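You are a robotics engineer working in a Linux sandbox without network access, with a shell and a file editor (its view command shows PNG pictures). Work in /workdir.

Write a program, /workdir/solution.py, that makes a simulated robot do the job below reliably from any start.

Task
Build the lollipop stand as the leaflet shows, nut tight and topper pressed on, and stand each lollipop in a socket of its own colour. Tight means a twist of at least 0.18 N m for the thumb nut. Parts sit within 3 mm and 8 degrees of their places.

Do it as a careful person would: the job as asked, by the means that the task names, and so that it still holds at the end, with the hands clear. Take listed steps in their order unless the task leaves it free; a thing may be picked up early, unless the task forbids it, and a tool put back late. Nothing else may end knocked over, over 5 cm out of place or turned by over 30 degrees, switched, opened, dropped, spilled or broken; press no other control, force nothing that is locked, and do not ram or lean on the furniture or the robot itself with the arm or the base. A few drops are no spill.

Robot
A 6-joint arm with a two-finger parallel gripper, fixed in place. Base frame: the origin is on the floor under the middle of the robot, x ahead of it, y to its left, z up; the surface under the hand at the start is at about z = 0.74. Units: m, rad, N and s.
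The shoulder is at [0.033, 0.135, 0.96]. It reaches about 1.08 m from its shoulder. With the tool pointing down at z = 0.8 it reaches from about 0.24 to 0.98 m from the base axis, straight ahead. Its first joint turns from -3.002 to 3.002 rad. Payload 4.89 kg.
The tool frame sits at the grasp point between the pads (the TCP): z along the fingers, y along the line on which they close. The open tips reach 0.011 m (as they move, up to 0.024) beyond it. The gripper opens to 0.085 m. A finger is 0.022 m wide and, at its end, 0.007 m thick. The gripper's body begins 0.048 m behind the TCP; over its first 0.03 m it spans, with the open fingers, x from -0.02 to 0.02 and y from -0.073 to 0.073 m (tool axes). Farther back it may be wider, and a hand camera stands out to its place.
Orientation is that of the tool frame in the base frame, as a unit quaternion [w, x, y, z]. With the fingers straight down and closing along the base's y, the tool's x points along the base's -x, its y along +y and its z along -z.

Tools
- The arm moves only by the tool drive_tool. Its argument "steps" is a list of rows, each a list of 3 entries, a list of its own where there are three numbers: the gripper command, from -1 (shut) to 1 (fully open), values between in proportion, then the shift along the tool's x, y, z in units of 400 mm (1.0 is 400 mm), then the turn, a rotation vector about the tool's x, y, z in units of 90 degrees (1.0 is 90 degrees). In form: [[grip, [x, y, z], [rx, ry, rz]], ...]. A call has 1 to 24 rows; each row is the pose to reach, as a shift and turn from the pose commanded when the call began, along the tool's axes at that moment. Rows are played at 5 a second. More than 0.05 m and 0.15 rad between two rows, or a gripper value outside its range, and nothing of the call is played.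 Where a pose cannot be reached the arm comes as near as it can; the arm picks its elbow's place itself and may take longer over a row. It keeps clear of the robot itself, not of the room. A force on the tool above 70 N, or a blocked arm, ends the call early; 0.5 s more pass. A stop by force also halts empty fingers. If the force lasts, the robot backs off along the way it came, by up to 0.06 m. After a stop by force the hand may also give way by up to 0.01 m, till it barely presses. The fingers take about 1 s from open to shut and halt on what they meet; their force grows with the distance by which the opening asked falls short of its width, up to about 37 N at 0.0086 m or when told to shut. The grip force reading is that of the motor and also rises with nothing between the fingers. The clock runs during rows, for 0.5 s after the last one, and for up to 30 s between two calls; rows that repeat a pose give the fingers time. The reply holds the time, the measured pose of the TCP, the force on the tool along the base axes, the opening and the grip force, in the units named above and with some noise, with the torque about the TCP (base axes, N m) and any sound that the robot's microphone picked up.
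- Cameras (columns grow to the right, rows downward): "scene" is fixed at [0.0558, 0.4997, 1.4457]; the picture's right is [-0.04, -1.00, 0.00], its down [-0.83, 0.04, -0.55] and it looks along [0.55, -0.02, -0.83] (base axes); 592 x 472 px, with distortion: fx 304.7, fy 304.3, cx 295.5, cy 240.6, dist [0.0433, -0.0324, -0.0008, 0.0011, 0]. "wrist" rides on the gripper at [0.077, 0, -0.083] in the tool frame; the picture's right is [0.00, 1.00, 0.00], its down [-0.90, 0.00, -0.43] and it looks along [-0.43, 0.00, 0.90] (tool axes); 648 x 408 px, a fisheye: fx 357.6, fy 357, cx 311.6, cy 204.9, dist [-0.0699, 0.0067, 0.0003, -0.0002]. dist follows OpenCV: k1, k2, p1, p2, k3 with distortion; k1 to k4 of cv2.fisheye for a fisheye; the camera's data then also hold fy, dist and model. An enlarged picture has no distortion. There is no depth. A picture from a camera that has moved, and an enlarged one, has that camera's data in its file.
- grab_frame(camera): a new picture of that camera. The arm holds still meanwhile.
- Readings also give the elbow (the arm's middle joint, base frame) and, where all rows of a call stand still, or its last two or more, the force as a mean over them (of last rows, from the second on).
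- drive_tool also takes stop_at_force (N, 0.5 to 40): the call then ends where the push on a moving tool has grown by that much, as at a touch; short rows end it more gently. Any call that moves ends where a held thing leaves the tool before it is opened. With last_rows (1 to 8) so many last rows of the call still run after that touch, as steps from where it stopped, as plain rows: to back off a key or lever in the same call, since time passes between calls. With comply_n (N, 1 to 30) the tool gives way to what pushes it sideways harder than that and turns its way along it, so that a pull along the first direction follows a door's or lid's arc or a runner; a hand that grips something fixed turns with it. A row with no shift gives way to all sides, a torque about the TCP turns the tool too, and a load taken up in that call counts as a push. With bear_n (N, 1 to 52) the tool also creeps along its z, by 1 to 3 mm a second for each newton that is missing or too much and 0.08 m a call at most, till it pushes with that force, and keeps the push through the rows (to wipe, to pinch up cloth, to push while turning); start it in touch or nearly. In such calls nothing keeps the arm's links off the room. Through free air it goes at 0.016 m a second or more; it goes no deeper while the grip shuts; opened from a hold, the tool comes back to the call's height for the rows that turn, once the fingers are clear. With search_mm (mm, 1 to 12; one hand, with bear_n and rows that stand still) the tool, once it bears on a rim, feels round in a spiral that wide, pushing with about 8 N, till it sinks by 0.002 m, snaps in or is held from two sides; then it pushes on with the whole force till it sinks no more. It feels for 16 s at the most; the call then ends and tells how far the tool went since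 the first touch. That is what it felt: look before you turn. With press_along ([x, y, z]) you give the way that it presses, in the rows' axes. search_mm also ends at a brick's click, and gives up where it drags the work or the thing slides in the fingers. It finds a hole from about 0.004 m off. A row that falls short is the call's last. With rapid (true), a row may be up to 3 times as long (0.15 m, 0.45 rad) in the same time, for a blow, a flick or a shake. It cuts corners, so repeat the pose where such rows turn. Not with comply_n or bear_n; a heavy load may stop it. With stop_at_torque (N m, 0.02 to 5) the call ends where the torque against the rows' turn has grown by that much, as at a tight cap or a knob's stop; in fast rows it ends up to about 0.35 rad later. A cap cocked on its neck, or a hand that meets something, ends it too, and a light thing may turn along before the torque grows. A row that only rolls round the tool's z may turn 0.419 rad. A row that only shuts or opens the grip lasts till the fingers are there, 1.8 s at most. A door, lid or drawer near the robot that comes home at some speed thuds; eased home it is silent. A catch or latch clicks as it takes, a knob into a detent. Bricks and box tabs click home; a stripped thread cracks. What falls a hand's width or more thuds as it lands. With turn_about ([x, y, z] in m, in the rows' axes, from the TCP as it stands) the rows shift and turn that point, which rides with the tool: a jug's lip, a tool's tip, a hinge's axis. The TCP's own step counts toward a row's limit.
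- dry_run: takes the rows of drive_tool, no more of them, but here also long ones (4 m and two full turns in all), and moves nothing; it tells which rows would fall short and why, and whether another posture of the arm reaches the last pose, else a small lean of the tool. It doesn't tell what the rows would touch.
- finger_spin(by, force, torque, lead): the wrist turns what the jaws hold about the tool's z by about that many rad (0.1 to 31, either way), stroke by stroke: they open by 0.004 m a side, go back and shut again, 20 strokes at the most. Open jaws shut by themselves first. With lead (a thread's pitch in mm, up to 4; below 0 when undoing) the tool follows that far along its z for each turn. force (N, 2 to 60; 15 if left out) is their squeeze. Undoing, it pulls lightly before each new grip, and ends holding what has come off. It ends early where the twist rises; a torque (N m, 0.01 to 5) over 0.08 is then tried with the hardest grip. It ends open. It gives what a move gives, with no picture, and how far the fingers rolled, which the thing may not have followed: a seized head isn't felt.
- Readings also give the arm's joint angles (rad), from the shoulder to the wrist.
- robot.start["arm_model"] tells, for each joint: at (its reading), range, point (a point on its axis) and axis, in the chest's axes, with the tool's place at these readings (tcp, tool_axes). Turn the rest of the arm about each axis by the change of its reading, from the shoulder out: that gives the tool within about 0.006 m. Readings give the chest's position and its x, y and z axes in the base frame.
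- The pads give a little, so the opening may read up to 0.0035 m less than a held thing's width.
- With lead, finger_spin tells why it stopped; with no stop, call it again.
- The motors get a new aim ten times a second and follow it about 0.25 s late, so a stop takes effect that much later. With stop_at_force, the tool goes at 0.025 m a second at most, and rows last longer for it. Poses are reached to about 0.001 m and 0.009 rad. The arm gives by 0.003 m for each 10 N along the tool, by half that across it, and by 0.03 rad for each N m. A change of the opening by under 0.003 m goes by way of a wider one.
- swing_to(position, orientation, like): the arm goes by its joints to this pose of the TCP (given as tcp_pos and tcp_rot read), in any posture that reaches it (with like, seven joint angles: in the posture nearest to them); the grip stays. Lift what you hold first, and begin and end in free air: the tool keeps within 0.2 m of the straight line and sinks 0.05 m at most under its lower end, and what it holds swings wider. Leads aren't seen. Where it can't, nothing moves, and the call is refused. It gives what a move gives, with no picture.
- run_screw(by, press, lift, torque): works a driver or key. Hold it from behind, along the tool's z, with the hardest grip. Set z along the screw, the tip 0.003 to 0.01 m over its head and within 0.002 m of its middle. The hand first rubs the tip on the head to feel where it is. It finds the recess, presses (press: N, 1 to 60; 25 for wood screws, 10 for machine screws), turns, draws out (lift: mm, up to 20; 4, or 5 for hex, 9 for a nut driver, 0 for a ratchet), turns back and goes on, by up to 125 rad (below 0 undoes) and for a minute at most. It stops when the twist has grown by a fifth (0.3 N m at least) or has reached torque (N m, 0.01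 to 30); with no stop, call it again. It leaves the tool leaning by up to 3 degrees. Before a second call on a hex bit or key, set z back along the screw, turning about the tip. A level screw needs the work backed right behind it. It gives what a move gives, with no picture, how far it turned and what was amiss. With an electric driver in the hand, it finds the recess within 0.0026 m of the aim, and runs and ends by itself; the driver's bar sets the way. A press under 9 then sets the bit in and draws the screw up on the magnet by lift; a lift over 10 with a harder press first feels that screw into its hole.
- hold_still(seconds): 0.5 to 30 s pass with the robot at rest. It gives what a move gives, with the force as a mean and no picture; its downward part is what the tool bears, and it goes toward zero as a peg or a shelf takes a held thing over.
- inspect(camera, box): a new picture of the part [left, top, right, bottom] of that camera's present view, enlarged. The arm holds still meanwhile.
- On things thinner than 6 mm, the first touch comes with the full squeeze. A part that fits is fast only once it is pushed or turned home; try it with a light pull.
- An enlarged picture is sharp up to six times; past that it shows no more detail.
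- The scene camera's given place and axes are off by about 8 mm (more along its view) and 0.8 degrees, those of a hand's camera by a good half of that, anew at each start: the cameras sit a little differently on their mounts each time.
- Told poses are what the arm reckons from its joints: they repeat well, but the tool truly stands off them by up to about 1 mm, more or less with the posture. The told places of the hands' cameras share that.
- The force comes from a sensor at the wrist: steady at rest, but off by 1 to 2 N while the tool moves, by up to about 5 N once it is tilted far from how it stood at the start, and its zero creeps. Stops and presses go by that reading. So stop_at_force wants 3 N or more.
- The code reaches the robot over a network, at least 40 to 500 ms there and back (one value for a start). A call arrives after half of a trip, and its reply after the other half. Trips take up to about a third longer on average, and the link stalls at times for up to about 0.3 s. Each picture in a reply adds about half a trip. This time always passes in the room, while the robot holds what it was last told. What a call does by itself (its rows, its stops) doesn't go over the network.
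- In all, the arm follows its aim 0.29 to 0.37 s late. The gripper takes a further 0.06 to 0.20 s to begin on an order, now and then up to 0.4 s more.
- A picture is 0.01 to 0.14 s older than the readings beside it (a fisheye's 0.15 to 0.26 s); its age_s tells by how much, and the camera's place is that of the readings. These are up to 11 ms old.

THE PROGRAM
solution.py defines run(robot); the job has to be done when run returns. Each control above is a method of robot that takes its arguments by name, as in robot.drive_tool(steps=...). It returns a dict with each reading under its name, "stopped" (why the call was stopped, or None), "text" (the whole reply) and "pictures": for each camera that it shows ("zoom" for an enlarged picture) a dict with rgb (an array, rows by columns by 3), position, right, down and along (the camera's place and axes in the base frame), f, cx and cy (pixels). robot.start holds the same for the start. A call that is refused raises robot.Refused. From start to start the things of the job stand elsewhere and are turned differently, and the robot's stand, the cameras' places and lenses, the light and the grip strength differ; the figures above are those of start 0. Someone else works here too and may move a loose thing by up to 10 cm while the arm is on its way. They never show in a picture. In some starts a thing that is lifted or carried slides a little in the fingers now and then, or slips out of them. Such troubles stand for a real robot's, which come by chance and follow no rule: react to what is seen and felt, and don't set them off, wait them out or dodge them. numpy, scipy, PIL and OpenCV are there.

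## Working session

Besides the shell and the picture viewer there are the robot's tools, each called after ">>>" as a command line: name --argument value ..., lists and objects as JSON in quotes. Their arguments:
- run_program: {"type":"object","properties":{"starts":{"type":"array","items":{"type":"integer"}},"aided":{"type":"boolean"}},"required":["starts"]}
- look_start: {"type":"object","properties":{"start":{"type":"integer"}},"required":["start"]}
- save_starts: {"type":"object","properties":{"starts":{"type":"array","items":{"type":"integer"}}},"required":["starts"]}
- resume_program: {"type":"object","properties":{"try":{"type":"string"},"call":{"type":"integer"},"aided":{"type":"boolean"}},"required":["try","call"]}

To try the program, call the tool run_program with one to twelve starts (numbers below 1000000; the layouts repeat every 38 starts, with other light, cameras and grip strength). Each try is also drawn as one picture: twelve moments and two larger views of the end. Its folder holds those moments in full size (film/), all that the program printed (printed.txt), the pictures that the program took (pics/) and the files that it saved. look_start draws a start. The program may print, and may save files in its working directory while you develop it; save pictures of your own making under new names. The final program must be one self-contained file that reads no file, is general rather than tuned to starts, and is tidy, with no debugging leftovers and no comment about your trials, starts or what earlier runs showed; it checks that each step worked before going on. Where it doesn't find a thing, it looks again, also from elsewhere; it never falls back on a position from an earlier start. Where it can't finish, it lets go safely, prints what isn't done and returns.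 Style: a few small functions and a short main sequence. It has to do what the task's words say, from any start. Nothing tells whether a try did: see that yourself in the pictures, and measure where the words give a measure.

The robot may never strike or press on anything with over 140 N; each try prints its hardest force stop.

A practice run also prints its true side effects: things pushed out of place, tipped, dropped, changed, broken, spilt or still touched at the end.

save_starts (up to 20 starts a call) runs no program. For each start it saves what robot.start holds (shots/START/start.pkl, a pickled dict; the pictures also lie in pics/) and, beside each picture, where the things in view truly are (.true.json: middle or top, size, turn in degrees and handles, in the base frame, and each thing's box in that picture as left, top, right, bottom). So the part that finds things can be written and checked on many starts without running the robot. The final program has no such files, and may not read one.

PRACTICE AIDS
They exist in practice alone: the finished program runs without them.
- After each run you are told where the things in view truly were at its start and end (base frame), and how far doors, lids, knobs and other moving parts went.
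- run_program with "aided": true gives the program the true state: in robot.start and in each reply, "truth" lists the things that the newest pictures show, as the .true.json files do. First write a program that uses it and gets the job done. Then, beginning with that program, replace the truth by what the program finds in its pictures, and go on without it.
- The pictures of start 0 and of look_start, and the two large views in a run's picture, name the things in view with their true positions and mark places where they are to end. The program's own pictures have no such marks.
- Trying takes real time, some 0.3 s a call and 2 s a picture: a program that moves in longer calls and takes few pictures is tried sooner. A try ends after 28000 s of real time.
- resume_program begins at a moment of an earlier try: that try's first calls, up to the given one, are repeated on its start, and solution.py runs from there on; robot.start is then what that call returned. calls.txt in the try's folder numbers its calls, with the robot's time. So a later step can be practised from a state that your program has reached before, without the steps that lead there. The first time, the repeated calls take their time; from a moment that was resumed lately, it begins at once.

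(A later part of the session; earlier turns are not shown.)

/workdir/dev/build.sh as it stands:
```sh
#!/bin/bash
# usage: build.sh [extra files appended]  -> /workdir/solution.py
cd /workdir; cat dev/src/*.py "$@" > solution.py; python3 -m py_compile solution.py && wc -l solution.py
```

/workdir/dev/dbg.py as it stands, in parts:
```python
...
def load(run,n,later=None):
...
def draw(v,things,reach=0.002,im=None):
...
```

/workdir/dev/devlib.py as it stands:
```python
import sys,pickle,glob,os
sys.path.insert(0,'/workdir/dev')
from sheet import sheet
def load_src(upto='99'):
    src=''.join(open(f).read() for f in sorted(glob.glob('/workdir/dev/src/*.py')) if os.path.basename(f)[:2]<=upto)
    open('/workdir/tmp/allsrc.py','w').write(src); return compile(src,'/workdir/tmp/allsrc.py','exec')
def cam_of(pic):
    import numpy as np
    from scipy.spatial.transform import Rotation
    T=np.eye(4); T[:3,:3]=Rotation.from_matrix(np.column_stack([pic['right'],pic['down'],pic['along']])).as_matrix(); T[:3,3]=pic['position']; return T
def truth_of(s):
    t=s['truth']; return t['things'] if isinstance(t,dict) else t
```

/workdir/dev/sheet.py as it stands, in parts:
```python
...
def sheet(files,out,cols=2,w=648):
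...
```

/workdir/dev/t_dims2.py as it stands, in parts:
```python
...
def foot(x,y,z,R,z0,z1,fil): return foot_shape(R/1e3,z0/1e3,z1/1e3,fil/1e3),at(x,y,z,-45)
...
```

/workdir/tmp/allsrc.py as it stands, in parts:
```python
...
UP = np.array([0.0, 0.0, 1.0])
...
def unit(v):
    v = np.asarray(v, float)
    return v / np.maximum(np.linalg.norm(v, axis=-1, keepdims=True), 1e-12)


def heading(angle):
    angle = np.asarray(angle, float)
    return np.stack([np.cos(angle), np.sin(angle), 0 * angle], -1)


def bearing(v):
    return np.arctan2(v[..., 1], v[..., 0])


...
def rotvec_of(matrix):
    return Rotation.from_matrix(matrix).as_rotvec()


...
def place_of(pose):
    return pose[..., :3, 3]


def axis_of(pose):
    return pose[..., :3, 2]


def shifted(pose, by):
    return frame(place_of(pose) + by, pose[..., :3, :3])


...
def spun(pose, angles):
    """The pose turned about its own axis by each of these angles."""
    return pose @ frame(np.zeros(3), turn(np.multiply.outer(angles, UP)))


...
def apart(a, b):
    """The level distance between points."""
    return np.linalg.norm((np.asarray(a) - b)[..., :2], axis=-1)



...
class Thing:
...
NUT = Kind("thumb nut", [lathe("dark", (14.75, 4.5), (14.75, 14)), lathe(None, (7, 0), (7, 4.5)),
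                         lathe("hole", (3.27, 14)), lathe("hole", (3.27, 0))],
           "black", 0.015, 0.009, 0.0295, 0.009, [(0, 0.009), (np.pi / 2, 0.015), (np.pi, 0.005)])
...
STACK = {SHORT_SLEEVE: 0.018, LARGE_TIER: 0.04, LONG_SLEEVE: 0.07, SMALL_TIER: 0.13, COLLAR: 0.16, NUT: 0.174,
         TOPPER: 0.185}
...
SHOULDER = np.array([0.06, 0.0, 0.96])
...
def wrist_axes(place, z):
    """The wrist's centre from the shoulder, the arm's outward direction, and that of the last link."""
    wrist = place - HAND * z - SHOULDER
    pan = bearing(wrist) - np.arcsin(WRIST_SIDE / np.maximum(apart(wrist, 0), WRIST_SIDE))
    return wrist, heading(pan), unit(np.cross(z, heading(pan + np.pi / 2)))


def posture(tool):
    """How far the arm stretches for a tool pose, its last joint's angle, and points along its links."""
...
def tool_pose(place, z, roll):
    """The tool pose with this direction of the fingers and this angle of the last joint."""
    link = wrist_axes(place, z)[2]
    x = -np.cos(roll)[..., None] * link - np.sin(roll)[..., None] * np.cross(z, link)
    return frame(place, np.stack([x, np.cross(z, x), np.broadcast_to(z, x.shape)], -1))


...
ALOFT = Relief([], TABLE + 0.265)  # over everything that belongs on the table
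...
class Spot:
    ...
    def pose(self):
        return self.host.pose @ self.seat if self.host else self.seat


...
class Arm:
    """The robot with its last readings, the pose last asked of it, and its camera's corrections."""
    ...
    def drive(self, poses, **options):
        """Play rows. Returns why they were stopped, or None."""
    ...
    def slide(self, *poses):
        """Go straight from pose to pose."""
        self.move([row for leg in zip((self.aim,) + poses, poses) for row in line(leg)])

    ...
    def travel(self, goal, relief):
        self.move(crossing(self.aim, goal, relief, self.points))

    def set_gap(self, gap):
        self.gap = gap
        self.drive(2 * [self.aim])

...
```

```bash
cd /workdir/dev; python3 -c "
import pickle
d=pickle.load(open('/workdir/shots/2/start.pkl','rb'))
print(str(d['arm_model'])[:1500])"
cat > x_probe.py <<'EOF'

def run(robot):
    import pickle
    arm = Arm(robot)
    rng = np.random.default_rng(1)
    out = []
    def rows_to(poses):
        return [[1, (place_of(r) / 0.4).tolist(), (rotvec_of(r[:3, :3]) / (np.pi / 2)).tolist()] for r in inv(arm.aim) @ np.array(poses)]
    arm.travel(tool_pose(np.array([0.5, 0.2, 1.05]), -UP, np.float64(0)), ALOFT)
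    while len(out) < 500:
        b = rng.uniform(-0.9, 1.7)
        place = SHOULDER * [1, 1, 0] + rng.uniform(0.2, 0.6) * heading(b) + rng.uniform(0.76, 1.25) * UP
        t = rng.uniform(0, 1.02)
        z = np.sin(t) * heading(b + rng.uniform(-np.pi, np.pi)) - np.cos(t) * UP
        tool = tool_pose(place, z, np.float64(rng.uniform(-2.8, 2.8)))
        p = posture(tool)
        if p.reach > 0.45 or p.span < 0.0:
            continue
        zs = unit(np.linspace(axis_of(arm.aim), z, 6)[1:])
        path = tool_pose(np.linspace(place_of(arm.aim), place, 6)[1:], zs, np.linspace(0, p.roll, 6)[1:])
        try:
            text = robot.dry_run(steps=rows_to(path))["text"]
        except robot.Refused as e:
            text = "REFUSED " + str(e)
        out.append((path, text))
    pickle.dump(out, open("dry.pkl", "wb"))
EOF
cd ..; dev/build.sh dev/x_probe.py
```

```text
{'at': [0.41783, 0.20019, 0.0, 1.75493, 1.95425, 1.56957, 0.41713], 'range': [[-2.96706, 2.96706], [-1.65806, 1.95477], [0.0, 0.0], [0.03491, 2.86234], [-1.15192, 4.76475], [-2.96706, 2.96706], [-3.05433, 3.05433]], 'point': [[0.06, 0.0, 0.0], [0.004, 0.1261, 0.0], [0.004, 0.1261, 0.0], [0.1344, 0.0407, 0.4165], [0.4665, 0.1881, 0.2696], [0.415, 0.3042, 0.2696], [0.5063, 0.3449, 0.1695]], 'axis': [[0.0, 0.0, 1.0], [-0.4058, 0.914, 0.0], [0.0, 0.0, 0.0], [-0.4058, 0.914, 0.0], [0.4058, -0.914, 0.0], [-0.914, -0.4058, 0.0008], [-0.0012, 0.0008, -1.0]], 'slides': [False, False, False, False, False, False, False], 'tcp': [0.5061, 0.345, 0.0274], 'tool_axes': [[-1.0, -0.0008, 0.0012], [-0.0008, 1.0, 0.0008], [-0.0012, 0.0008, -1.0]]}
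1633 solution.py
```

>>> run_program --starts '[2]'

```text
start 2: the program ran to its end; ended at 30 s after 501 calls; force stops 0; side effects: none; picture: runs/017_start2/film.png
truly, at the start (base frame, m): stand foot middle [0.449, 0.306, 0.837], turned 63.0 degrees; large tier middle [0.249, 0.492, 0.755], turned -72.0 degrees; small tier middle [0.431, 0.654, 0.755], turned 158.0 degrees; short sleeve middle [0.078, 0.553, 0.751], turned 127.0 degrees; long sleeve middle [0.175, 0.756, 0.753], turned 45.0 degrees; collar middle [0.507, 0.574, 0.744], turned 155.0 degrees; lollipop middle [0.633, 0.078, 0.748], turned -72.0 degrees; lollipop middle [0.638, 0.341, 0.752], turned 121.0 degrees; lollipop middle [0.475, 0.146, 0.748], turned -34.0 degrees; lollipop middle [0.595, 0.237, 0.756], turned -56.0 degrees; lollipop middle [0.603, 0.626, 0.748], turned 12.0 degrees; lollipop middle [0.723, 0.203, 0.756], turned -51.0 degrees; lollipop middle [0.739, 0.287, 0.752], turned 134.0 degrees; lollipop middle [0.571, 0.416, 0.748], turned 40.0 degrees; lollipop middle [0.514, 0.488, 0.748], turned 167.0 degrees; lollipop middle [0.823, 0.124, 0.748], turned -162.0 degrees
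truly, at the end (base frame, m): stand foot middle [0.449, 0.306, 0.837], turned 63.0 degrees; large tier middle [0.249, 0.492, 0.755], turned -72.0 degrees; small tier middle [0.431, 0.654, 0.755], turned 158.0 degrees; short sleeve middle [0.078, 0.553, 0.751], turned 127.0 degrees; long sleeve middle [0.175, 0.756, 0.753], turned 45.0 degrees; collar middle [0.507, 0.574, 0.744], turned 155.0 degrees; lollipop middle [0.633, 0.078, 0.748], turned -72.0 degrees; lollipop middle [0.638, 0.341, 0.752], turned 121.0 degrees; lollipop middle [0.475, 0.146, 0.748], turned -34.0 degrees; lollipop middle [0.595, 0.237, 0.756], turned -56.0 degrees; lollipop middle [0.603, 0.626, 0.748], turned 12.0 degrees; lollipop middle [0.723, 0.203, 0.756], turned -51.0 degrees; lollipop middle [0.739, 0.287, 0.752], turned 134.0 degrees; lollipop middle [0.571, 0.416, 0.748], turned 40.0 degrees; lollipop middle [0.514, 0.488, 0.748], turned 167.0 degrees; lollipop middle [0.823, 0.124, 0.748], turned -162.0 degrees
```

```bash
cd /workdir/dev; cat > t_x.py <<'EOF'
from dbg import *
import re, collections
out=pickle.load(open('/workdir/runs/017_start2/dry.pkl','rb'))
rec=[]
why=collections.Counter()
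for path,text in out:
    m=re.search(r'row (\d+): ([^;)]*)',text)
    bad=int(m.group(1)) if m else 99
    why[m.group(2) if m else text[:40]]+=1
    for i,t in enumerate(path):
        if i+1>bad: break
        p=posture(t); w,o,link=wrist_axes(place_of(t),axis_of(t))
        e=p.links[-2]-SHOULDER
        lean=np.arctan2(e@o,e[2]); end=p.links[3]-SHOULDER
        fore=unit(end-e)
        rec.append((i+1==bad,lean,p.reach,p.span,bearing(o),axis_of(t)@np.cross(UP,o),apart(w,0),p.roll,link@fore,t[2,3],axis_of(t)@o,m.group(2) if i+1==bad else ''))
print(why)
R=np.array([r[:-1] for r in rec],float); bad=R[:,0]>0
im=np.full((500,1500,3),255,'u1')
cols={}
for r in rec:
    c=(0,160,0) if not r[0] else cols.setdefault(r[-1],[(0,0,255),(255,0,0),(255,0,255),(0,160,255),(0,0,0),(200,200,0)][len(cols)])
    cv2.circle(im,(int(250+r[1]*250),int(500-r[2]*900)),2,c,-1)
    cv2.circle(im,(int(750+r[1]*250),int(350-r[4]*150)),2,c,-1)
    cv2.circle(im,(int(1050+r[3]*800),int(500-r[2]*900)),2,c,-1)
print(cols)
cv2.imwrite('/workdir/tmp/a.png',im)
np.set_printoptions(precision=2)
for r in rec:
    if r[0] and r[1]>-0.28: print(np.array(r[1:-1],float),r[-1])
EOF
python3 t_x.py | head -50
```

```text
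Counter({'every row is in reach': 376, "the arm would meet the robot's body": 88, 'joint 6 at its end (1 is at the shoulder': 35, "the arm can't take that pose from this posture": 1})
{"the arm would meet the robot's body": (0, 0, 255), 'joint 6 at its end (1 is at the shoulder': (255, 0, 0), "the arm can't take that pose from this posture": (255, 0, 255)}
[-0.19  0.38  0.28 -1.17  0.06  0.4   1.97  0.91  0.99  0.02] joint 6 at its end (1 is at the shoulder
[ 0.38  0.13  0.13 -0.49 -0.43  0.25  2.66 -0.74  0.87  0.62] joint 6 at its end (1 is at the shoulder
[ 0.04  0.11  0.1  -0.79 -0.21  0.21 -2.34 -0.61  0.93  0.75] the arm would meet the robot's body
[ 0.21  0.31  0.3   1.2   0.01  0.42 -2.28  0.44  0.82  0.11] joint 6 at its end (1 is at the shoulder
[-0.18  0.43  0.3  -0.52 -0.34  0.42  2.61  1.    1.03 -0.25] joint 6 at its end (1 is at the shoulder
[ 0.06  0.14  0.13 -0.7  -0.52  0.25 -2.31 -0.27  0.89  0.45] the arm would meet the robot's body
[-0.26  0.13  0.1  -0.99 -0.06  0.24  1.87  0.57  0.8  -0.03] the arm would meet the robot's body
[ 0.05  0.33  0.3  -0.73  0.32  0.42  2.23  0.86  0.86 -0.25] joint 6 at its end (1 is at the shoulder
[-0.07  0.31  0.26 -1.    0.17  0.39  2.23  0.59  0.91  0.21] joint 6 at its end (1 is at the shoulder
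[ 0.41  0.37  0.36  0.49 -0.39  0.48 -2.77  0.76  0.76 -0.32] joint 6 at its end (1 is at the shoulder
[-0.27  0.38  0.26  0.96 -0.33  0.37  2.15  0.7   1.08  0.42] the arm would meet the robot's body
[-0.09  0.15  0.13  0.94  0.21  0.25  0.95 -0.19  0.9   0.59] the arm would meet the robot's body
[-0.12  0.31  0.26 -0.74 -0.27  0.38  2.67  0.76  0.91  0.03] joint 6 at its end (1 is at the shoulder
[ 0.41  0.2   0.2  -1.2   0.32  0.32  2.53 -0.29  0.78  0.35] joint 6 at its end (1 is at the shoulder
[-0.04  0.15  0.13 -0.34 -0.42  0.25  0.44 -0.19  0.89  0.5 ] the arm would meet the robot's body
[ 0.14  0.41  0.37 -0.72 -0.28  0.49  2.65  0.7   0.92  0.12] joint 6 at its end (1 is at the shoulder
[-0.14  0.13  0.11  0.5   0.25  0.25 -0.92  0.38  0.8   0.07] the arm would meet the robot's body
[ 0.23  0.14  0.14 -1.1   0.52  0.27  2.32 -0.23  0.82  0.29] the arm would meet the robot's body
[ 0.11  0.13  0.13 -0.41 -0.35  0.26 -0.   -0.09  0.81  0.27] the arm would meet the robot's body
[ 0.08  0.13  0.12 -0.42 -0.45  0.26 -0.4   0.27  0.78 -0.05] the arm would meet the robot's body
[ 0.34  0.37  0.36 -0.84 -0.29  0.48  2.45  0.47  0.81  0.1 ] joint 6 at its end (1 is at the shoulder
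[-0.11  0.38  0.3   1.1  -0.24  0.41 -2.69  1.    0.94 -0.4 ] the arm would meet the robot's body
[-0.05  0.44  0.34 -0.56 -0.02  0.44  2.6   0.93  0.99 -0.69] joint 6 at its end (1 is at the shoulder
[-0.27  0.08  0.06 -0.67  0.66  0.21 -1.57  0.6   0.82 -0.14] the arm would meet the robot's body
[-0.08  0.14  0.12  0.01 -0.48  0.26 -2.    0.31  0.82  0.07] the arm would meet the robot's body
[ 0.02  0.09  0.08  0.32  0.54  0.21  2.38 -0.38  0.89  0.46] the arm would meet the robot's body
[-0.26  0.15  0.12  0.53 -0.15  0.24  0.83  0.02  0.91  0.55] the arm would meet the robot's body
[ 0.06  0.41  0.35 -1.05  0.64  0.47  2.17  0.92  0.97 -0.14] joint 6 at its end (1 is at the shoulder
[ 0.2   0.33  0.31 -0.54  0.06  0.4   2.55  1.    0.83 -0.8 ] joint 6 at its end (1 is at the shoulder
[ 0.47  0.19  0.19  1.39 -0.28  0.31 -2.21 -0.47  0.79  0.45] joint 6 at its end (1 is at the shoulder
[ 0.11  0.1   0.09 -0.24  0.4   0.22  0.02 -0.43  0.86  0.5 ] the arm would meet the robot's body
[-0.11  0.43  0.32 -0.54 -0.    0.44  2.78  0.93  1.    0.  ] joint 6 at its end (1 is at the shoulder
[ 0.33  0.45  0.43  0.89 -0.01  0.53 -2.8   0.97  0.84 -0.48] joint 6 at its end (1 is at the shoulder
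[-0.13  0.15  0.13  0.61  0.53  0.26  1.81  0.13  0.87  0.29] the arm would meet the robot's body
[ 0.07  0.18  0.17 -0.85 -0.4   0.3   2.38  0.44  0.79 -0.07] joint 6 at its end (1 is at the shoulder
[ 0.49  0.45  0.44 -0.18  0.28  0.53  2.71  1.    0.79 -0.71] joint 6 at its end (1 is at the shoulder
[-0.03  0.12  0.11 -0.21  0.81  0.24 -0.63  0.66  0.84 -0.23] the arm would meet the robot's body
[ 0.1   0.14  0.14  0.37  0.69  0.27 -1.08  0.07  0.85  0.12] the arm would meet the robot's body
[-0.24  0.12  0.09  0.11 -0.47  0.23  2.09  0.17  0.86  0.3 ] the arm would meet the robot's body
```

View /workdir/tmp/a.png

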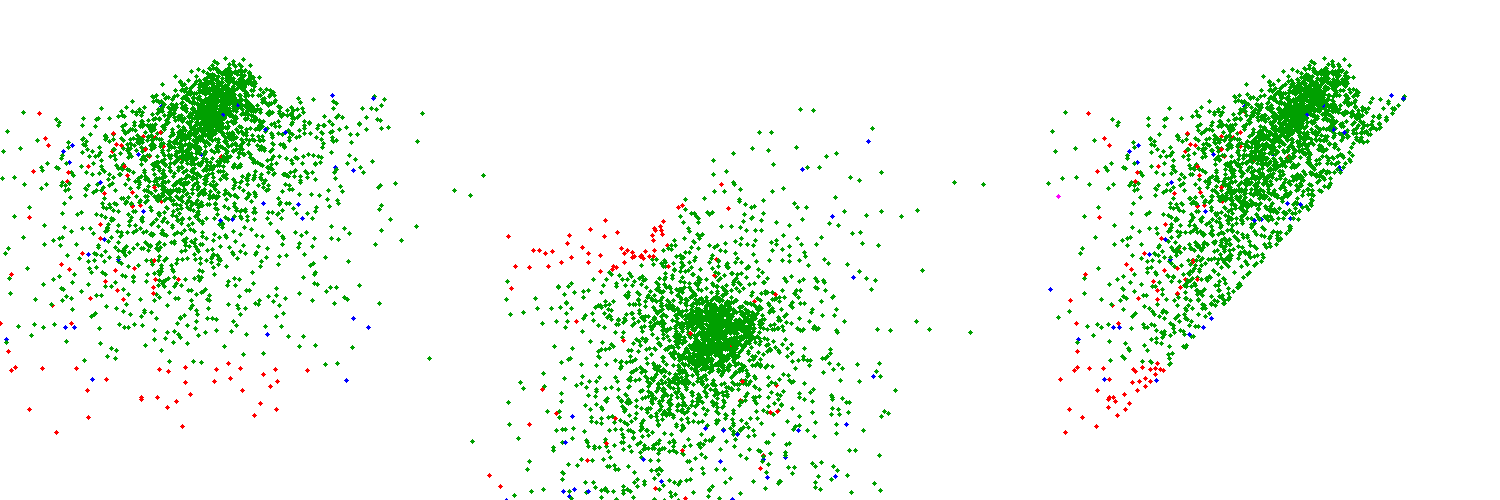

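```bash
cd /workdir/dev; cat > x_probe.py <<'EOF'

def run(robot):
    import re
    arm = Arm(robot)
    log = open("log.txt", "w", buffering=1)
    def rows_to(poses):
        return [[1, (place_of(r) / 0.4).tolist(), (rotvec_of(r[:3, :3]) / (np.pi / 2)).tolist()] for r in inv(arm.aim) @ np.array(poses)]
    def lean(t):
        o = wrist_axes(place_of(t), axis_of(t))[1]; e = posture(t).links[-2] - SHOULDER
        return round(float(bearing(o)), 2), round(float(np.arctan2(e @ o, e[2])), 2), round(float(posture(t).reach), 2)
    for b in np.arange(-0.9, 2.3, 0.15):
        start = tool_pose(SHOULDER * [1, 1, 0] + 0.6 * heading(b) + 1.15 * UP, -UP, np.float64(0))
        try:
            arm.travel(start, ALOFT)
        except Trouble as t:
            print(round(b, 2), t, file=log); continue
        res = []
        for z, tilt in ((1.25, 0), (1.05, 0), (1.1, 0.7)):
            path = tool_pose(SHOULDER * [1, 1, 0] + np.linspace(0.6, 0.22, 24)[:, None] * heading(b) + z * UP + 0.15 * tilt * heading(b), np.sin(tilt) * heading(b) - np.cos(tilt) * UP, np.zeros(24))
            text = robot.dry_run(steps=rows_to(path))["text"]
            m = re.search(r'row (\d+): ([^;)]*)', text)
            res.append((lean(path[int(m.group(1)) - 1]), m.group(2)[-8:]) if m else ("ok", lean(path[-1])))
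        print(round(b, 2), res, file=log)
EOF
cd ..; dev/build.sh dev/x_probe.py
```

```text
1630 solution.py
```

>>> resume_program --try "017_start2" --call 1

```text
start 2: the program ran to its end; ended at 51 s after 89 calls; force stops 0; side effects: none; picture: runs/018_start2/film.png
truly, at the start (base frame, m): stand foot middle [0.449, 0.306, 0.837], turned 63.0 degrees; large tier middle [0.249, 0.492, 0.755], turned -72.0 degrees; small tier middle [0.431, 0.654, 0.755], turned 158.0 degrees; short sleeve middle [0.078, 0.553, 0.751], turned 127.0 degrees; long sleeve middle [0.175, 0.756, 0.753], turned 45.0 degrees; collar middle [0.507, 0.574, 0.744], turned 155.0 degrees; lollipop middle [0.633, 0.078, 0.748], turned -72.0 degrees; lollipop middle [0.638, 0.341, 0.752], turned 121.0 degrees; lollipop middle [0.475, 0.146, 0.748], turned -34.0 degrees; lollipop middle [0.595, 0.237, 0.756], turned -56.0 degrees; lollipop middle [0.603, 0.626, 0.748], turned 12.0 degrees; lollipop middle [0.723, 0.203, 0.756], turned -51.0 degrees; lollipop middle [0.739, 0.287, 0.752], turned 134.0 degrees; lollipop middle [0.571, 0.416, 0.748], turned 40.0 degrees; lollipop middle [0.514, 0.488, 0.748], turned 167.0 degrees; lollipop middle [0.823, 0.124, 0.748], turned -162.0 degrees
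truly, at the end (base frame, m): stand foot middle [0.449, 0.306, 0.837], turned 63.0 degrees; large tier middle [0.249, 0.492, 0.755], turned -72.0 degrees; small tier middle [0.431, 0.654, 0.755], turned 158.0 degrees; short sleeve middle [0.078, 0.553, 0.751], turned 127.0 degrees; long sleeve middle [0.175, 0.756, 0.753], turned 45.0 degrees; collar middle [0.507, 0.574, 0.744], turned 155.0 degrees; lollipop middle [0.633, 0.078, 0.748], turned -72.0 degrees; lollipop middle [0.638, 0.341, 0.752], turned 121.0 degrees; lollipop middle [0.475, 0.146, 0.748], turned -34.0 degrees; lollipop middle [0.595, 0.237, 0.756], turned -56.0 degrees; lollipop middle [0.603, 0.626, 0.748], turned 12.0 degrees; lollipop middle [0.723, 0.203, 0.756], turned -51.0 degrees; lollipop middle [0.739, 0.287, 0.752], turned 134.0 degrees; lollipop middle [0.571, 0.416, 0.748], turned 40.0 degrees; lollipop middle [0.514, 0.488, 0.748], turned 167.0 degrees; lollipop middle [0.823, 0.124, 0.748], turned -162.0 degrees
```

```bash
cd /workdir; cat runs/018_start2/log.txt | tr -d "'"
```

```text
-0.9 [((-1.42, -0.54, 0.55), "ts body"), (ok, (-1.55, -0.83, 0.34)), (ok, (-1.81, -1.06, 0.28))]
-0.75 [(ok, (-1.4, -0.67, 0.54)), (ok, (-1.4, -0.83, 0.34)), (ok, (-1.66, -1.06, 0.28))]
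-0.6 [(ok, (-1.25, -0.67, 0.54)), (ok, (-1.25, -0.83, 0.34)), (ok, (-1.51, -1.06, 0.28))]
-0.45 [(ok, (-1.1, -0.67, 0.54)), (ok, (-1.1, -0.83, 0.34)), (ok, (-1.36, -1.06, 0.28))]
-0.3 [(ok, (-0.95, -0.67, 0.54)), (ok, (-0.95, -0.83, 0.34)), (ok, (-1.21, -1.06, 0.28))]
-0.15 [(ok, (-0.8, -0.67, 0.54)), (ok, (-0.8, -0.83, 0.34)), (ok, (-1.06, -1.06, 0.28))]
0.0 [(ok, (-0.65, -0.67, 0.54)), (ok, (-0.65, -0.83, 0.34)), (ok, (-0.91, -1.06, 0.28))]
0.15 [(ok, (-0.5, -0.67, 0.54)), (ok, (-0.5, -0.83, 0.34)), (ok, (-0.76, -1.06, 0.28))]
0.3 [(ok, (-0.35, -0.67, 0.54)), (ok, (-0.35, -0.83, 0.34)), (ok, (-0.61, -1.06, 0.28))]
0.45 [(ok, (-0.2, -0.67, 0.54)), (ok, (-0.2, -0.83, 0.34)), (ok, (-0.46, -1.06, 0.28))]
0.6 [(ok, (-0.05, -0.67, 0.54)), (ok, (-0.05, -0.83, 0.34)), (ok, (-0.31, -1.06, 0.28))]
0.75 [(ok, (0.1, -0.67, 0.54)), (ok, (0.1, -0.83, 0.34)), (ok, (-0.16, -1.06, 0.28))]
0.9 [(ok, (0.25, -0.67, 0.54)), (ok, (0.25, -0.83, 0.34)), (ok, (-0.01, -1.06, 0.28))]
1.05 [((0.64, -0.38, 0.57), "ts body"), ((0.68, -0.34, 0.41), "ts body"), ((0.61, -0.39, 0.34), "ts body")]
1.2 [((0.83, -0.3, 0.58), "ts body"), ((0.84, -0.3, 0.42), "ts body"), ((0.79, -0.34, 0.35), "ts body")]
1.35 [((0.98, -0.3, 0.58), "ts body"), ((0.99, -0.3, 0.42), "ts body"), ((0.94, -0.34, 0.35), "ts body")]
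1.5 [((1.13, -0.3, 0.58), "ts body"), ((1.14, -0.3, 0.42), "ts body"), ((1.09, -0.34, 0.35), "ts body")]
1.65 [((1.28, -0.3, 0.58), "ts body"), ((1.29, -0.3, 0.42), "ts body"), ((1.24, -0.34, 0.35), "ts body")]
1.8 [((1.46, -0.23, 0.6), "ts body"), ((1.46, -0.25, 0.43), "ts body"), ((1.43, -0.23, 0.37), "ts body")]
1.95 [((1.62, -0.19, 0.61), "ts body"), ((1.62, -0.21, 0.44), "ts body"), ((1.59, -0.19, 0.39), "ts body")]
2.1 [((1.79, -0.15, 0.62), "ts body"), ((1.8, -0.12, 0.47), "ts body"), ((1.76, -0.14, 0.4), "ts body")]
2.25 [((1.96, -0.07, 0.64), "ts body"), ((1.96, -0.08, 0.48), "ts body"), ((1.92, -0.1, 0.41), "ts body")]
```

```bash
cd /workdir; for s in 0 1 2 5 35; do echo "== $s"; grep -E "finger_spin|nut at" -A1 runs/015_start$s/log.txt | grep -vE "^--|PICK" | sed -e 's/array//g' -e 's/  */ /g' | cut -c1-190; done; sed -n '/PICK collar/,/left thumb/p' runs/015_start0/log.txt | sed -e 's/array//g' -e 's/  */ /g' | cut -c1-170 | head -60
```

```text
== 0
[ 178 461.6] finger_spin F [-0.8, -0.6, 1.1] z 0.9363 w 0.0441
[ 179 526.7] finger_spin F [-1.6, -0.2, 0.9] z 0.9352 w 0.0441
[ 180 577.9] finger_spin STOP the twist at the wrist rose to the torque asked for F [-0.9, -0.5, 0.8] z 0.9338 w 0.0441
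[ 192 603.4] #58 find_stand [0.43, 0.7, 0.92, 0.79] [(([-0.2, -0.5, -0.3]), -10.1), (([-0.4, -0.5, -0.3]), -9.9), (([-0.6, -1. , -0.5]), -11.4)]
[ 192 603.4] nut at [ -0.2 -0.3 166. ] [0.85, 0.84]
== 1
[ 133 334.9] #40 left thumb nut at goal
[ 136 406.3] finger_spin F [-0.3, -0.2, 0.0] z 0.9354 w 0.0448
[ 137 469.3] finger_spin F [0.1, 0.1, 0.0] z 0.9334 w 0.0448
[ 138 528.6] finger_spin STOP the twist at the wrist rose to the torque asked for F [-0.4, -0.4, -0.3] z 0.9311 w 0.0448
[ 149 552.1] #45 find_stand [0.41, 0.82, 0.94, 0.81] [(([-1.2, 0.3, -0.3]), -21.7), (([-1.1, 0.3, -0.5]), -21.6), (([-1.1, 0.5, -0.6]), -22.1)]
[ 149 552.1] nut at [ 0. 0.3 167. ] [0.77, 0.74]
== 2
[ 118 243.2] #36 left thumb nut at goal
[ 121 313.1] finger_spin F [0.6, 0.4, -0.7] z 0.9358 w 0.0449
[ 122 374.4] finger_spin F [0.4, 0.1, -1.4] z 0.9321 w 0.0452
[ 123 421.3] finger_spin STOP the twist at the wrist rose to the torque asked for F [0.5, -0.7, -1.3] z 0.9311 w 0.0439
[ 135 444.2] #41 find_stand [0.79, 0.93, 0.77] [(([-0.2, -0.7, -0.4]), 0.2), (([-0.2, -0.7, -0.4]), 0.2), (([-0.1, -0.5, -0.8]), -0.0)]
[ 135 444.2] nut at [ 0. 0.3 166.6] [0.76, 0.72]
== 5
[ 117 271.4] #36 left thumb nut at goal
[ 120 343.5] finger_spin F [0.0, -0.5, -0.3] z 0.9341 w 0.044
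[ 121 407.4] finger_spin F [-0.5, -0.1, -0.7] z 0.9331 w 0.044
[ 122 447.1] finger_spin STOP the twist at the wrist rose to the torque asked for F [-0.2, -0.5, -0.8] z 0.9335 w 0.044
[ 134 472.3] #41 find_stand [0.76, 0.94, 0.79] [(([ 0.3, 0.1, -0.4]), -2.8), (([ 0.4, 0.3, -0. ]), -2.5), (([ 0.3, 0.1, -0.6]), -3.5)]
[ 134 472.3] nut at [ -0.4 0.1 166.1] [0.82, 0.8]
== 35
[ 119 281.7] #36 left thumb nut at goal
[ 122 357.5] finger_spin F [0.0, -0.1, -0.3] z 0.9381 w 0.0441
[ 123 422.9] finger_spin F [0.2, 0.2, 0.0] z 0.9364 w 0.0441
[ 124 464.0] finger_spin STOP the twist at the wrist rose to the torque asked for F [0.1, -0.2, -0.2] z 0.9365 w 0.0437
[ 136 489.4] #41 find_stand [0.68, 0.93, 0.78] [(([ 0. , 0.6, -0.3]), -4.2), (([-0. , 0.6, -0.5]), -4.1), (([ 0.5, 0.7, -0.6]), -5.9)]
[ 136 489.4] nut at [ 0.6 -0.4 166.4] [0.78, 0.76]
[ 106 239.1] PICK collar [242. 863. 744.] tilt 0 goals 1
[ 108 243.7] #33 confirm collar s 1.00 moved [-0. 0.9 0.3] tilt 0
[ 109 245.4] grasp cost 0.4 gap 46 lean [-10. -0.] tool tilt 10
[ 113 252.9] #34 hold s [0.97] grip [-1.7 0.3 21.3] lean [-10. -0.2] tip moved [-0.2 0.8 0.6] w 26.8
[ 115 257.3] #35 hold s [0.34, 0.66, 0.66, 0.68, 0.66, 0.69, 0.7, 0.67] grip [ 1.2 0.6 19.8] lean [-20.6 -0.2] tip moved [ 1.8 0.4 -1.8] w 26.8
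[ 115 257.3] host foot [-0.4 -0.2 -0.1] turn [-0. -0. 0.1] s [0.81, 0.72]
[ 115 257.3] !! TROUBLE the collar does not go into its place
[ 121 278.7] drive_tool STOP stopped in row 5 F [-0.5, -0.4, 1.2] z 0.7698 w 0.0268
[ 134 302.6] #40 find_stand [0.87, 0.93, 0.81] [(([-0.1, 0.1, -0.1]), 0.0), (([ 0. , 0.1, -0. ]), -0.2), (([-0.1, 0.1, -0.2]), 0.3)]
[ 134 302.6] #40 observe: gone [('collar', ([325., 469., 748.]))] new []
[ 134 302.6] #40 observe: gone [] new [('collar', ([328., 468., 744.]), 0.97)]
[ 134 302.6] PICK collar [328. 468. 744.] tilt 0 goals 1
[ 136 308.5] #41 confirm collar s 1.00 moved [-1.2 0.8 0.3] tilt 0
[ 137 310.2] grasp cost 0.2 gap 46 lean [ 0. -0.] tool tilt 0
[ 141 317.8] #42 hold s [0.95] grip [-0.6 0.2 18.9] lean [-0. -0.] tip moved [-0.1 0.6 0.2] w 27.6
[ 143 321.0] #43 hold s [0.8] grip [-0.8 0.4 19.1] lean [0.2 0.1] tip moved [-0.1 0.2 0.2] w 27.6
[ 143 321.0] host foot [0.1 0.3 0.2] turn [-0. -0. -0.1] s [0.83, 0.85]
[ 145 327.4] lower on foot short 0.2 raised 0.0 side [-0.2 0.5] collar
[ 148 330.6] #44 shows_at collar True [0.91]
[ 148 330.6] #44 left collar at goal
[ 148 330.6] PICK thumb nut [231. 528. 749.] tilt 0 goals 1
[ 150 334.4] #45 confirm thumb nut s 0.87 moved [-0.7 0.2 0. ] tilt 0
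[ 151 336.2] grasp cost 0.2 gap 48 lean [ 0. -0.] tool tilt 0
[ 155 343.7] #46 hold s [1.0] grip [ 0. -0.1 16.8] lean [0.4 0.2] tip moved [-0.2 -0.2 0.7] w 30.0
[ 157 347.4] #47 hold s [0.91] grip [ 0.1 0.4 16.8] lean [0.5 0.2] tip moved [ 0.1 0.5 -0. ] w 30.0
[ 157 347.4] host foot [-0. 0.4 -0.2] turn [-0. 0. 0.1] s [0.85, 0.6]
[ 159 353.4] lower on foot short -0.8 raised 0.0 side [ 0.1 -0.6] thumb nut
[ 162 356.6] #48 shows_at thumb nut False [0.44]
[ 162 356.6] !! TROUBLE the thumb nut did not stay where it was put
[ 174 382.7] #53 find_stand [0.81, 0.93, 0.77] [(([-0.2, -0.3, 0.1]), -0.0), (([-0.3, -0.3, -0. ]), -0.0), (([-0.3, -0.3, 0.1]), -0.0)]
[ 174 382.7] #53 shows_at thumb nut True [0.8]
[ 178 461.6] finger_spin F [-0.8, -0.6, 1.1] z 0.9363 w 0.0441
[ 179 526.7] finger_spin F [-1.6, -0.2, 0.9] z 0.9352 w 0.0441
[ 180 577.9] finger_spin STOP the twist at the wrist rose to the torque asked for F [-0.9, -0.5, 0.8] z 0.9338 w 0.0441
[ 192 603.4] #58 find_stand [0.43, 0.7, 0.92, 0.79] [(([-0.2, -0.5, -0.3]), -10.1), (([-0.4, -0.5, -0.3]), -9.9), (([-0.6, -1. , -0.5]), -11.4)]
[ 192 603.4] nut at [ -0.2 -0.3 166. ] [0.85, 0.84]
[ 192 603.4] PICK topper [234. 694. 800.] tilt 0 goals 1
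[ 194 612.0] #59 confirm topper s 0.89 moved [0.5 0.6 0.7] tilt 0
[ 195 613.9] grasp cost 1.1 gap 66 lean [20. -0.] tool tilt 20
[ 199 621.5] #60 hold s [0.92] grip [ 0.3 -0.3 11.6] lean [19.8 0.1] tip moved [-0.3 0.2 1.5] w 47.1
[ 201 625.7] #61 hold s [0.93] grip [ 0.3 0.2 11. ] lean [19.4 -0.1] tip moved [-0.4 0.3 -0.5] w 47.1
[ 201 625.7] host foot [ 0.2 -0.7 0.2] turn [ 0. -0. -0.1] s [0.78, 0.56]
[ 203 630.9] drive_tool ['heard: snap'] F [3.0, 0.3, 4.1] z 0.9871 w 0.0471
[ 203 630.9] lower on foot short -0.3 raised 0.0 side [ 0.1 -0.5] topper
[ 204 633.8] drive_tool STOP stopped in row 11 F [0.7, -0.1, 1.8] z 0.9871 w 0.0471
[ 207 637.2] #62 shows_at topper True [0.9]
[ 207 637.2] #62 left topper at goal
[ 207 637.2] PICK red lollipop [800. 165. 755.] tilt 86 goals 2
[ 209 645.9] #63 confirm red lollipop s 0.93 moved [ 0.1 0.6 -0.9] tilt 87
[ 210 647.8] grasp cost 4.0 gap 45 lean [30. -0.] tool tilt 57
[ 214 655.4] #64 hold s [0.85, 0.85] grip [-3.6 0.1 14.9] lean [30.9 -0.1] tip moved [0.1 0.4 0.3] w 25.6
[ 217 663.0] #65 hold s [0.85, 0.84] grip [-2.8 0.2 15.1] lean [31.1 -0. ] tip moved [0.9 0.2 0.1] w 25.6
[ 217 663.0] host large tier [-0.8 0.6 -0.9] turn [-0.1 0.1 -0. ] s [1.0]
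[ 219 668.9] lower on large tier short -0.6 raised 0.0 side [ 0. -0.] red lollipop
[ 222 672.0] #66 shows_at red lollipop True [0.65]
[ 222 672.0] #66 left red lollipop at goal
[ 222 672.0] PICK yellow lollipop [409. 369. 753.] tilt 83 goals 2
[ 225 684.1] #67 confirm yellow lollipop s 1.00 moved [-0.2 0.4 0.1] tilt 82
[ 226 685.9] grasp cost 5.5 gap 45 lean [40. 0.] tool tilt 43
[ 230 693.5] #68 hold s [0.86, 0.85] grip [-4.9 0.6 19.3] lean [40.7 -0.8] tip moved [-0.2 0.2 0.9] w 26.4
```

```bash
cd /workdir/dev; cat > t_x.py <<'EOF'
from dbg import *
ims=[]
for n in (34,35):
    arm,sc,v=load('015_start0',n); ims.append(draw(v,[Thing(arm.held.kind,arm.pose@arm.held.pose)])[250:648,124:524])
arm,sc,v=load('015_start0',48); ims.append(draw(v,[Thing(NUT,shifted(sc.foot.pose,STACK[NUT]*UP))])[200:598,124:524])
for n in (43,44):
    arm,sc,v=load('015_start5',n); ims.append(draw(v,[Thing(arm.held.kind,arm.pose@arm.held.pose)])[200:598,124:524])
arm,sc,v=load('015_start5',46); ims.append(draw(v,[Thing(arm.held.kind,arm.pose@arm.held.pose),sc.foot])[200:598,124:524])
sheet(ims,'/workdir/tmp/a.png',3,540)
EOF
python3 t_x.py; sed -n '/PICK topper/,/left topper/p' ../runs/015_start5/log.txt | sed -e 's/array//g' -e 's/  */ /g' | cut -c1-150 | head -40
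cat > x_probe.py <<'EOF'

def run(robot):
    arm = Arm(robot)
    log = open("log.txt", "w", buffering=1)
    def say(tag):
        r = robot.hold_still(seconds=0.5)
        print(tag, r["wrist_torque"], r["contact_force"], r["joint angles"][-1], r["tcp_pos"][2], r["width"], file=log)
    say("open")
    arm.set_gap(0)
    say("shut")
    for k in range(14):
        arm.drive(2 * [spun(arm.aim, np.float64(0.015))])
        say(f"turn {k}")
    arm.drive(2 * [spun(arm.aim, np.float64(-0.015))])
    for k in range(3):
        arm.drive(2 * [shifted(arm.aim, -0.002 * UP)])
        say(f"down {k}")
    for k in range(10):
        arm.drive(2 * [spun(arm.aim, np.float64(0.015))])
        say(f"turn {k}")
    arm.set_gap(0.045)
    arm.slide(shifted(arm.aim, 0.06 * UP))
EOF
cd ..; dev/build.sh dev/x_probe.py
```

```text
[ 134 472.3] PICK topper [181. 340. 764.] tilt 74 goals 1
[ 137 484.4] #42 confirm topper s 0.92 moved [-0.1 -0.2 0.4] tilt 69
[ 138 486.3] grasp cost 2.7 gap 66 lean [30. -0.] tool tilt 39
[ 142 494.1] #43 hold s [0.89] grip [-1.2 0.6 12. ] lean [30.9 0. ] tip moved [-0.1 0.6 1.1] w 47.3
[ 145 500.6] #44 hold s [0.86] grip [-1.2 1.2 11. ] lean [29.9 7.5] tip moved [-1. 7.4 -0.9] w 46.9
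[ 145 500.6] ?? HOLD CHANGED topper [-1. 7.4 -0.9] #44
[ 145 500.6] host foot [-0.1 -0. 0.1] turn [ 0. -0. -0.4] s [0.67, 0.76]
[ 147 505.6] drive_tool STOP stopped in row 9 F [0.0, 0.3, 0.9] z 0.9942 w 0.0469
[ 147 505.6] ?? MISSED foot short 8.7 raised 0.0 side [-0.3 -0.3] topper
[ 150 508.5] #45 hold s [0.85] grip [-1.4 1.2 10.9] lean [30.2 7.5] tip moved [-0.1 0.1 -0.2] w 46.9
[ 150 508.5] host foot [0. 0.2 0. ] turn [-0. -0. 0.4] s [0.69, 0.76]
[ 152 513.3] drive_tool STOP stopped in row 9 F [0.0, 0.3, 0.5] z 0.9943 w 0.0469
[ 152 513.3] ?? MISSED foot short 9.1 raised 0.0 side [-0.2 0.3] topper
[ 155 516.3] #46 hold s [0.82] grip [-1.3 1.2 10.8] lean [29.9 7.5] tip moved [-0. -0.1 0.1] w 46.9
[ 155 516.3] host foot [-0. -0.2 0.1] turn [ 0. -0. 0.1] s [0.68, 0.76]
[ 157 521.1] drive_tool STOP stopped in row 9 F [0.1, 0.1, 0.7] z 0.994 w 0.0469
[ 157 521.1] ?? MISSED foot short 8.6 raised 0.0 side [-0.5 -0.1] topper
[ 160 524.3] #47 hold s [0.83] grip [-1.3 0.9 11.1] lean [30. 7.6] tip moved [ 0.1 -0.1 0.2] w 46.9
[ 160 524.3] host foot [-0.2 -0.2 0.1] turn [-0. -0. -0.] s [0.67, 0.76]
[ 162 529.0] drive_tool STOP stopped in row 9 F [0.6, 0.4, -0.3] z 0.994 w 0.0469
[ 162 529.0] ?? MISSED foot short 8.3 raised 0.0 side [0.3 0.5] topper
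[ 165 532.0] #48 hold s [0.8] grip [-0.9 1.1 11.1] lean [31.7 7.4] tip moved [ 1.7 0.1 -0.7] w 46.9
[ 165 532.0] host foot [-0.1 0.2 0. ] turn [ 0. -0. -0.] s [0.7, 0.76]
[ 167 537.3] lower on foot short 0.1 raised 0.0 side [ 1.2 -0.2] topper
[ 168 540.7] drive_tool STOP stopped in row 13 ['heard: snap'] F [2.7, -1.8, 1.2] z 0.985 w 0.0469
[ 171 544.0] #49 shows_at topper True [0.87]
[ 171 544.0] #49 left topper at goal
1629 solution.py
```

View /workdir/tmp/a.png

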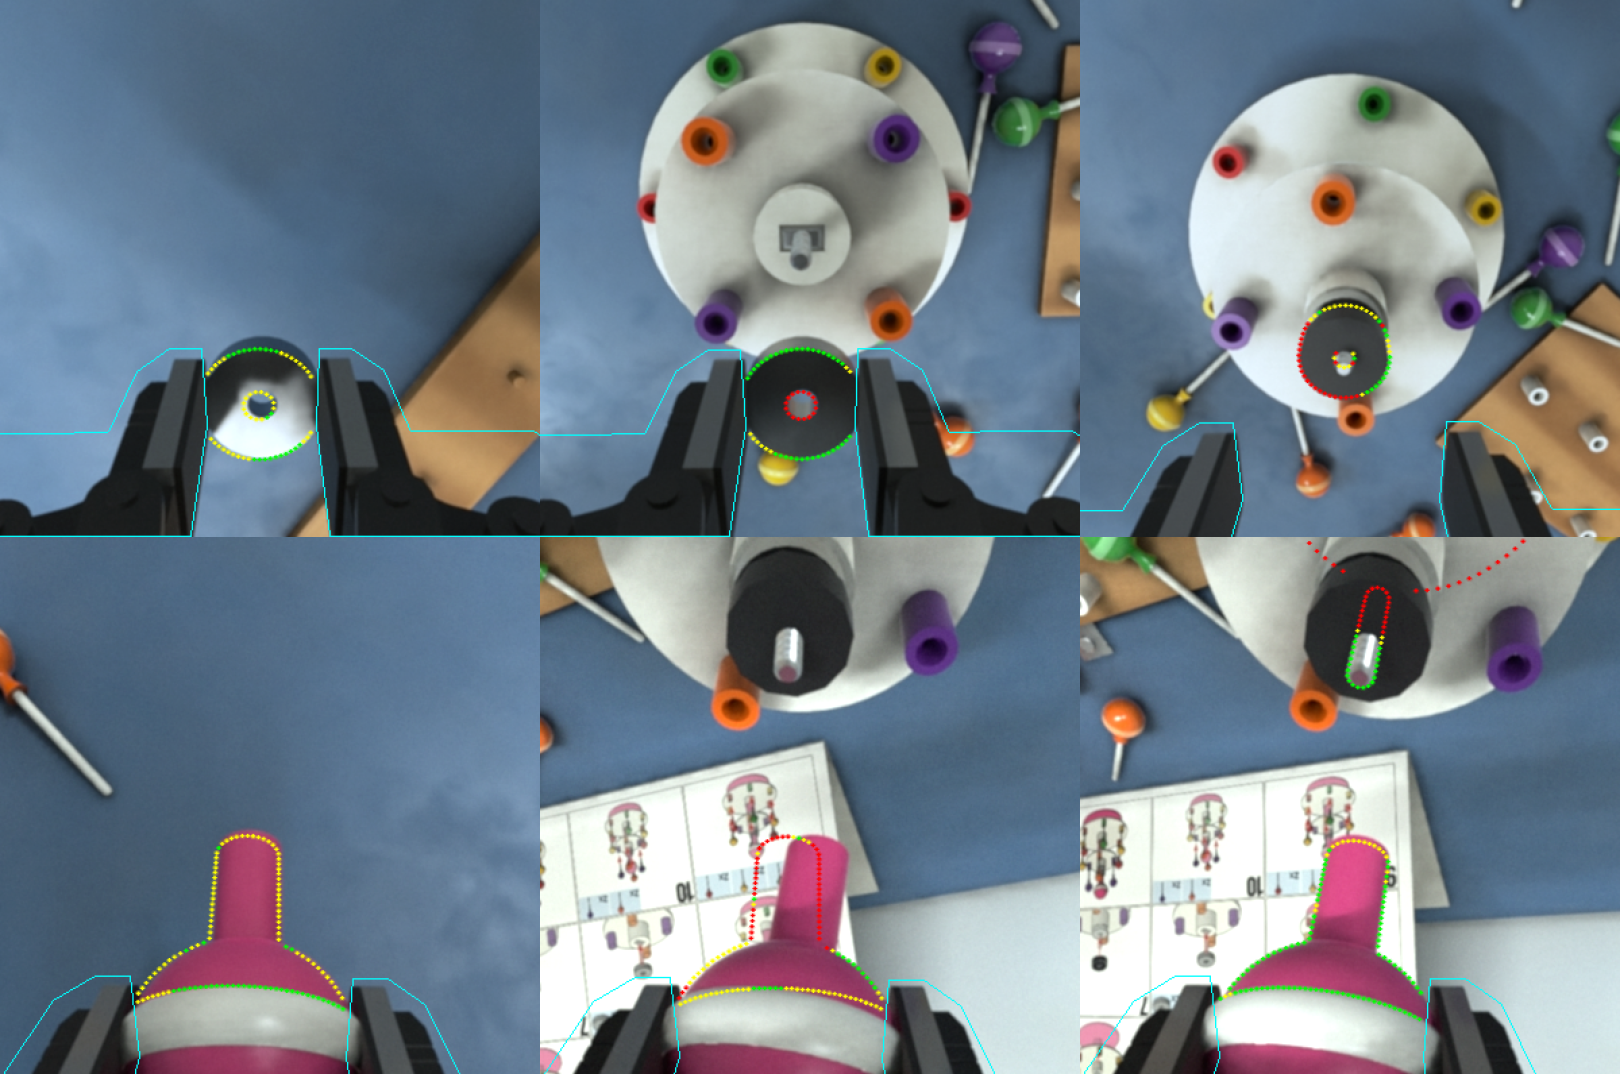

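>>> resume_program --try "015_start1" --call 138

```text
start 1: the program ran to its end; ended at 617 s after 60 calls; force stops 0; side effects: none; picture: runs/019_start1/film.png
truly, at the start (base frame, m): stand foot middle [0.453, 0.401, 0.837], turned 125.0 degrees; large tier middle [0.301, 0.565, 0.755], turned 17.0 degrees; small tier middle [0.618, 0.821, 0.755], turned 8.0 degrees; short sleeve middle [0.137, 0.658, 0.751], turned 99.0 degrees; long sleeve middle [0.227, 0.875, 0.77], turned 177.0 degrees; collar middle [0.166, 0.856, 0.744], turned 34.0 degrees; lollipop middle [0.806, 0.402, 0.748], turned -123.0 degrees; lollipop middle [0.495, 0.625, 0.748], turned 100.0 degrees; lollipop middle [0.728, 0.378, 0.756], turned -174.0 degrees; lollipop middle [0.752, 0.509, 0.748], turned 11.0 degrees; lollipop middle [0.863, 0.372, 0.748], turned -166.0 degrees; lollipop middle [0.609, 0.23, 0.748], turned 2.0 degrees; lollipop middle [0.536, 0.292, 0.748], turned -94.0 degrees; lollipop middle [0.59, 0.543, 0.748], turned 134.0 degrees; lollipop middle [0.612, 0.467, 0.748], turned -10.0 degrees; lollipop middle [0.737, 0.213, 0.754], turned 124.0 degrees
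truly, at the end (base frame, m): stand foot middle [0.452, 0.401, 0.837], turned 104.0 degrees; large tier middle [0.452, 0.401, 0.795], turned -81.0 degrees; small tier middle [0.452, 0.401, 0.884], turned -82.0 degrees; collar middle [0.451, 0.401, 0.903], turned -34.0 degrees; lollipop middle [0.806, 0.402, 0.748], turned -123.0 degrees; lollipop middle [0.495, 0.625, 0.748], turned 100.0 degrees; lollipop middle [0.728, 0.378, 0.756], turned -174.0 degrees; lollipop middle [0.752, 0.509, 0.748], turned 11.0 degrees; lollipop middle [0.863, 0.372, 0.748], turned -166.0 degrees; lollipop middle [0.609, 0.23, 0.748], turned 2.0 degrees; lollipop middle [0.526, 0.171, 0.748], turned -164.0 degrees; lollipop middle [0.59, 0.543, 0.748], turned 134.0 degrees; lollipop middle [0.612, 0.467, 0.748], turned -10.0 degrees; lollipop middle [0.737, 0.213, 0.754], turned 124.0 degrees; thumb nut middle [0.452, 0.401, 0.914], turned 84.0 degrees; ball topper middle [0.455, 0.705, 0.778], turned 156.0 degrees
```

```bash
cd /workdir; cat runs/019_start1/log.txt
```

```text
open [0.05, -0.08, 0.01] [-0.4, -0.2, -0.5] -0.358 0.9311 0.0448
shut [-0.01, -0.03, 0.05] [-0.6, -0.5, 1.2] -0.36 0.9312 0.0288
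turn 0 [0.13, -0.02, 0.11] [-0.5, -0.9, 0.2] -0.351 0.9311 0.0288
turn 1 [-0.05, -0.15, 0.12] [-0.3, 0.0, 0.1] -0.337 0.9311 0.0288
turn 2 [-0.04, -0.12, 0.12] [-0.5, 0.1, 0.1] -0.321 0.9311 0.0288
turn 3 [-0.08, -0.07, 0.13] [-0.4, 0.7, 0.1] -0.305 0.9311 0.0288
turn 4 [-0.06, -0.12, 0.12] [-0.6, 0.5, 0.2] -0.291 0.9311 0.0288
turn 5 [-0.04, -0.06, 0.14] [-0.2, 0.3, -0.1] -0.276 0.9311 0.0288
turn 6 [-0.08, 0.02, 0.15] [0.2, 0.7, 0.0] -0.262 0.9311 0.0288
turn 7 [-0.01, 0.04, 0.14] [0.4, 0.3, 0.3] -0.246 0.9311 0.0288
turn 8 [-0.04, 0.0, 0.15] [0.1, 0.3, 0.5] -0.232 0.9311 0.0288
turn 9 [0.04, 0.01, 0.15] [0.2, -0.2, 0.1] -0.216 0.9311 0.0288
turn 10 [-0.11, 0.0, 0.15] [0.2, 0.7, -0.5] -0.202 0.9311 0.0288
turn 11 [-0.06, 0.0, 0.15] [0.2, 0.4, 0.1] -0.187 0.9311 0.0288
turn 12 [0.06, 0.0, 0.15] [0.1, -0.3, 0.0] -0.173 0.9311 0.0288
turn 13 [0.06, 0.04, 0.16] [0.4, -0.3, 0.7] -0.155 0.9311 0.0288
down 0 [0.06, 0.06, -0.01] [-0.5, -1.0, 4.5] -0.162 0.9311 0.0288
down 1 [0.0, 0.03, -0.01] [-1.7, -1.2, 9.4] -0.164 0.9311 0.0288
down 2 [-0.05, 0.08, 0.0] [-2.5, -1.5, 13.8] -0.164 0.9311 0.0288
turn 0 [-0.16, -0.02, 0.09] [-3.4, -1.4, 13.7] -0.155 0.9311 0.0288
turn 1 [-0.13, 0.01, 0.11] [-3.3, -1.3, 13.1] -0.141 0.931 0.0288
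turn 2 [-0.02, 0.02, 0.2] [-3.7, -1.8, 14.4] -0.122 0.9309 0.0288
turn 3 [0.05, -0.02, 0.25] [-2.9, -1.8, 12.6] -0.115 0.9308 0.0288
turn 4 [0.03, 0.01, 0.28] [-3.5, -2.1, 14.0] -0.099 0.9307 0.0291
turn 5 [0.02, 0.03, 0.35] [-3.2, -1.8, 13.8] -0.086 0.9306 0.0291
turn 6 [-0.09, 0.01, 0.33] [-2.9, -1.2, 13.5] -0.077 0.9306 0.0291
turn 7 [-0.06, -0.06, 0.36] [-3.1, -1.6, 11.4] -0.061 0.9305 0.0291
turn 8 [-0.08, -0.01, 0.32] [-2.5, -0.5, 11.2] -0.038 0.9304 0.0296
turn 9 [-0.16, -0.03, 0.29] [-2.0, -0.4, 10.8] -0.019 0.9302 0.0296
```

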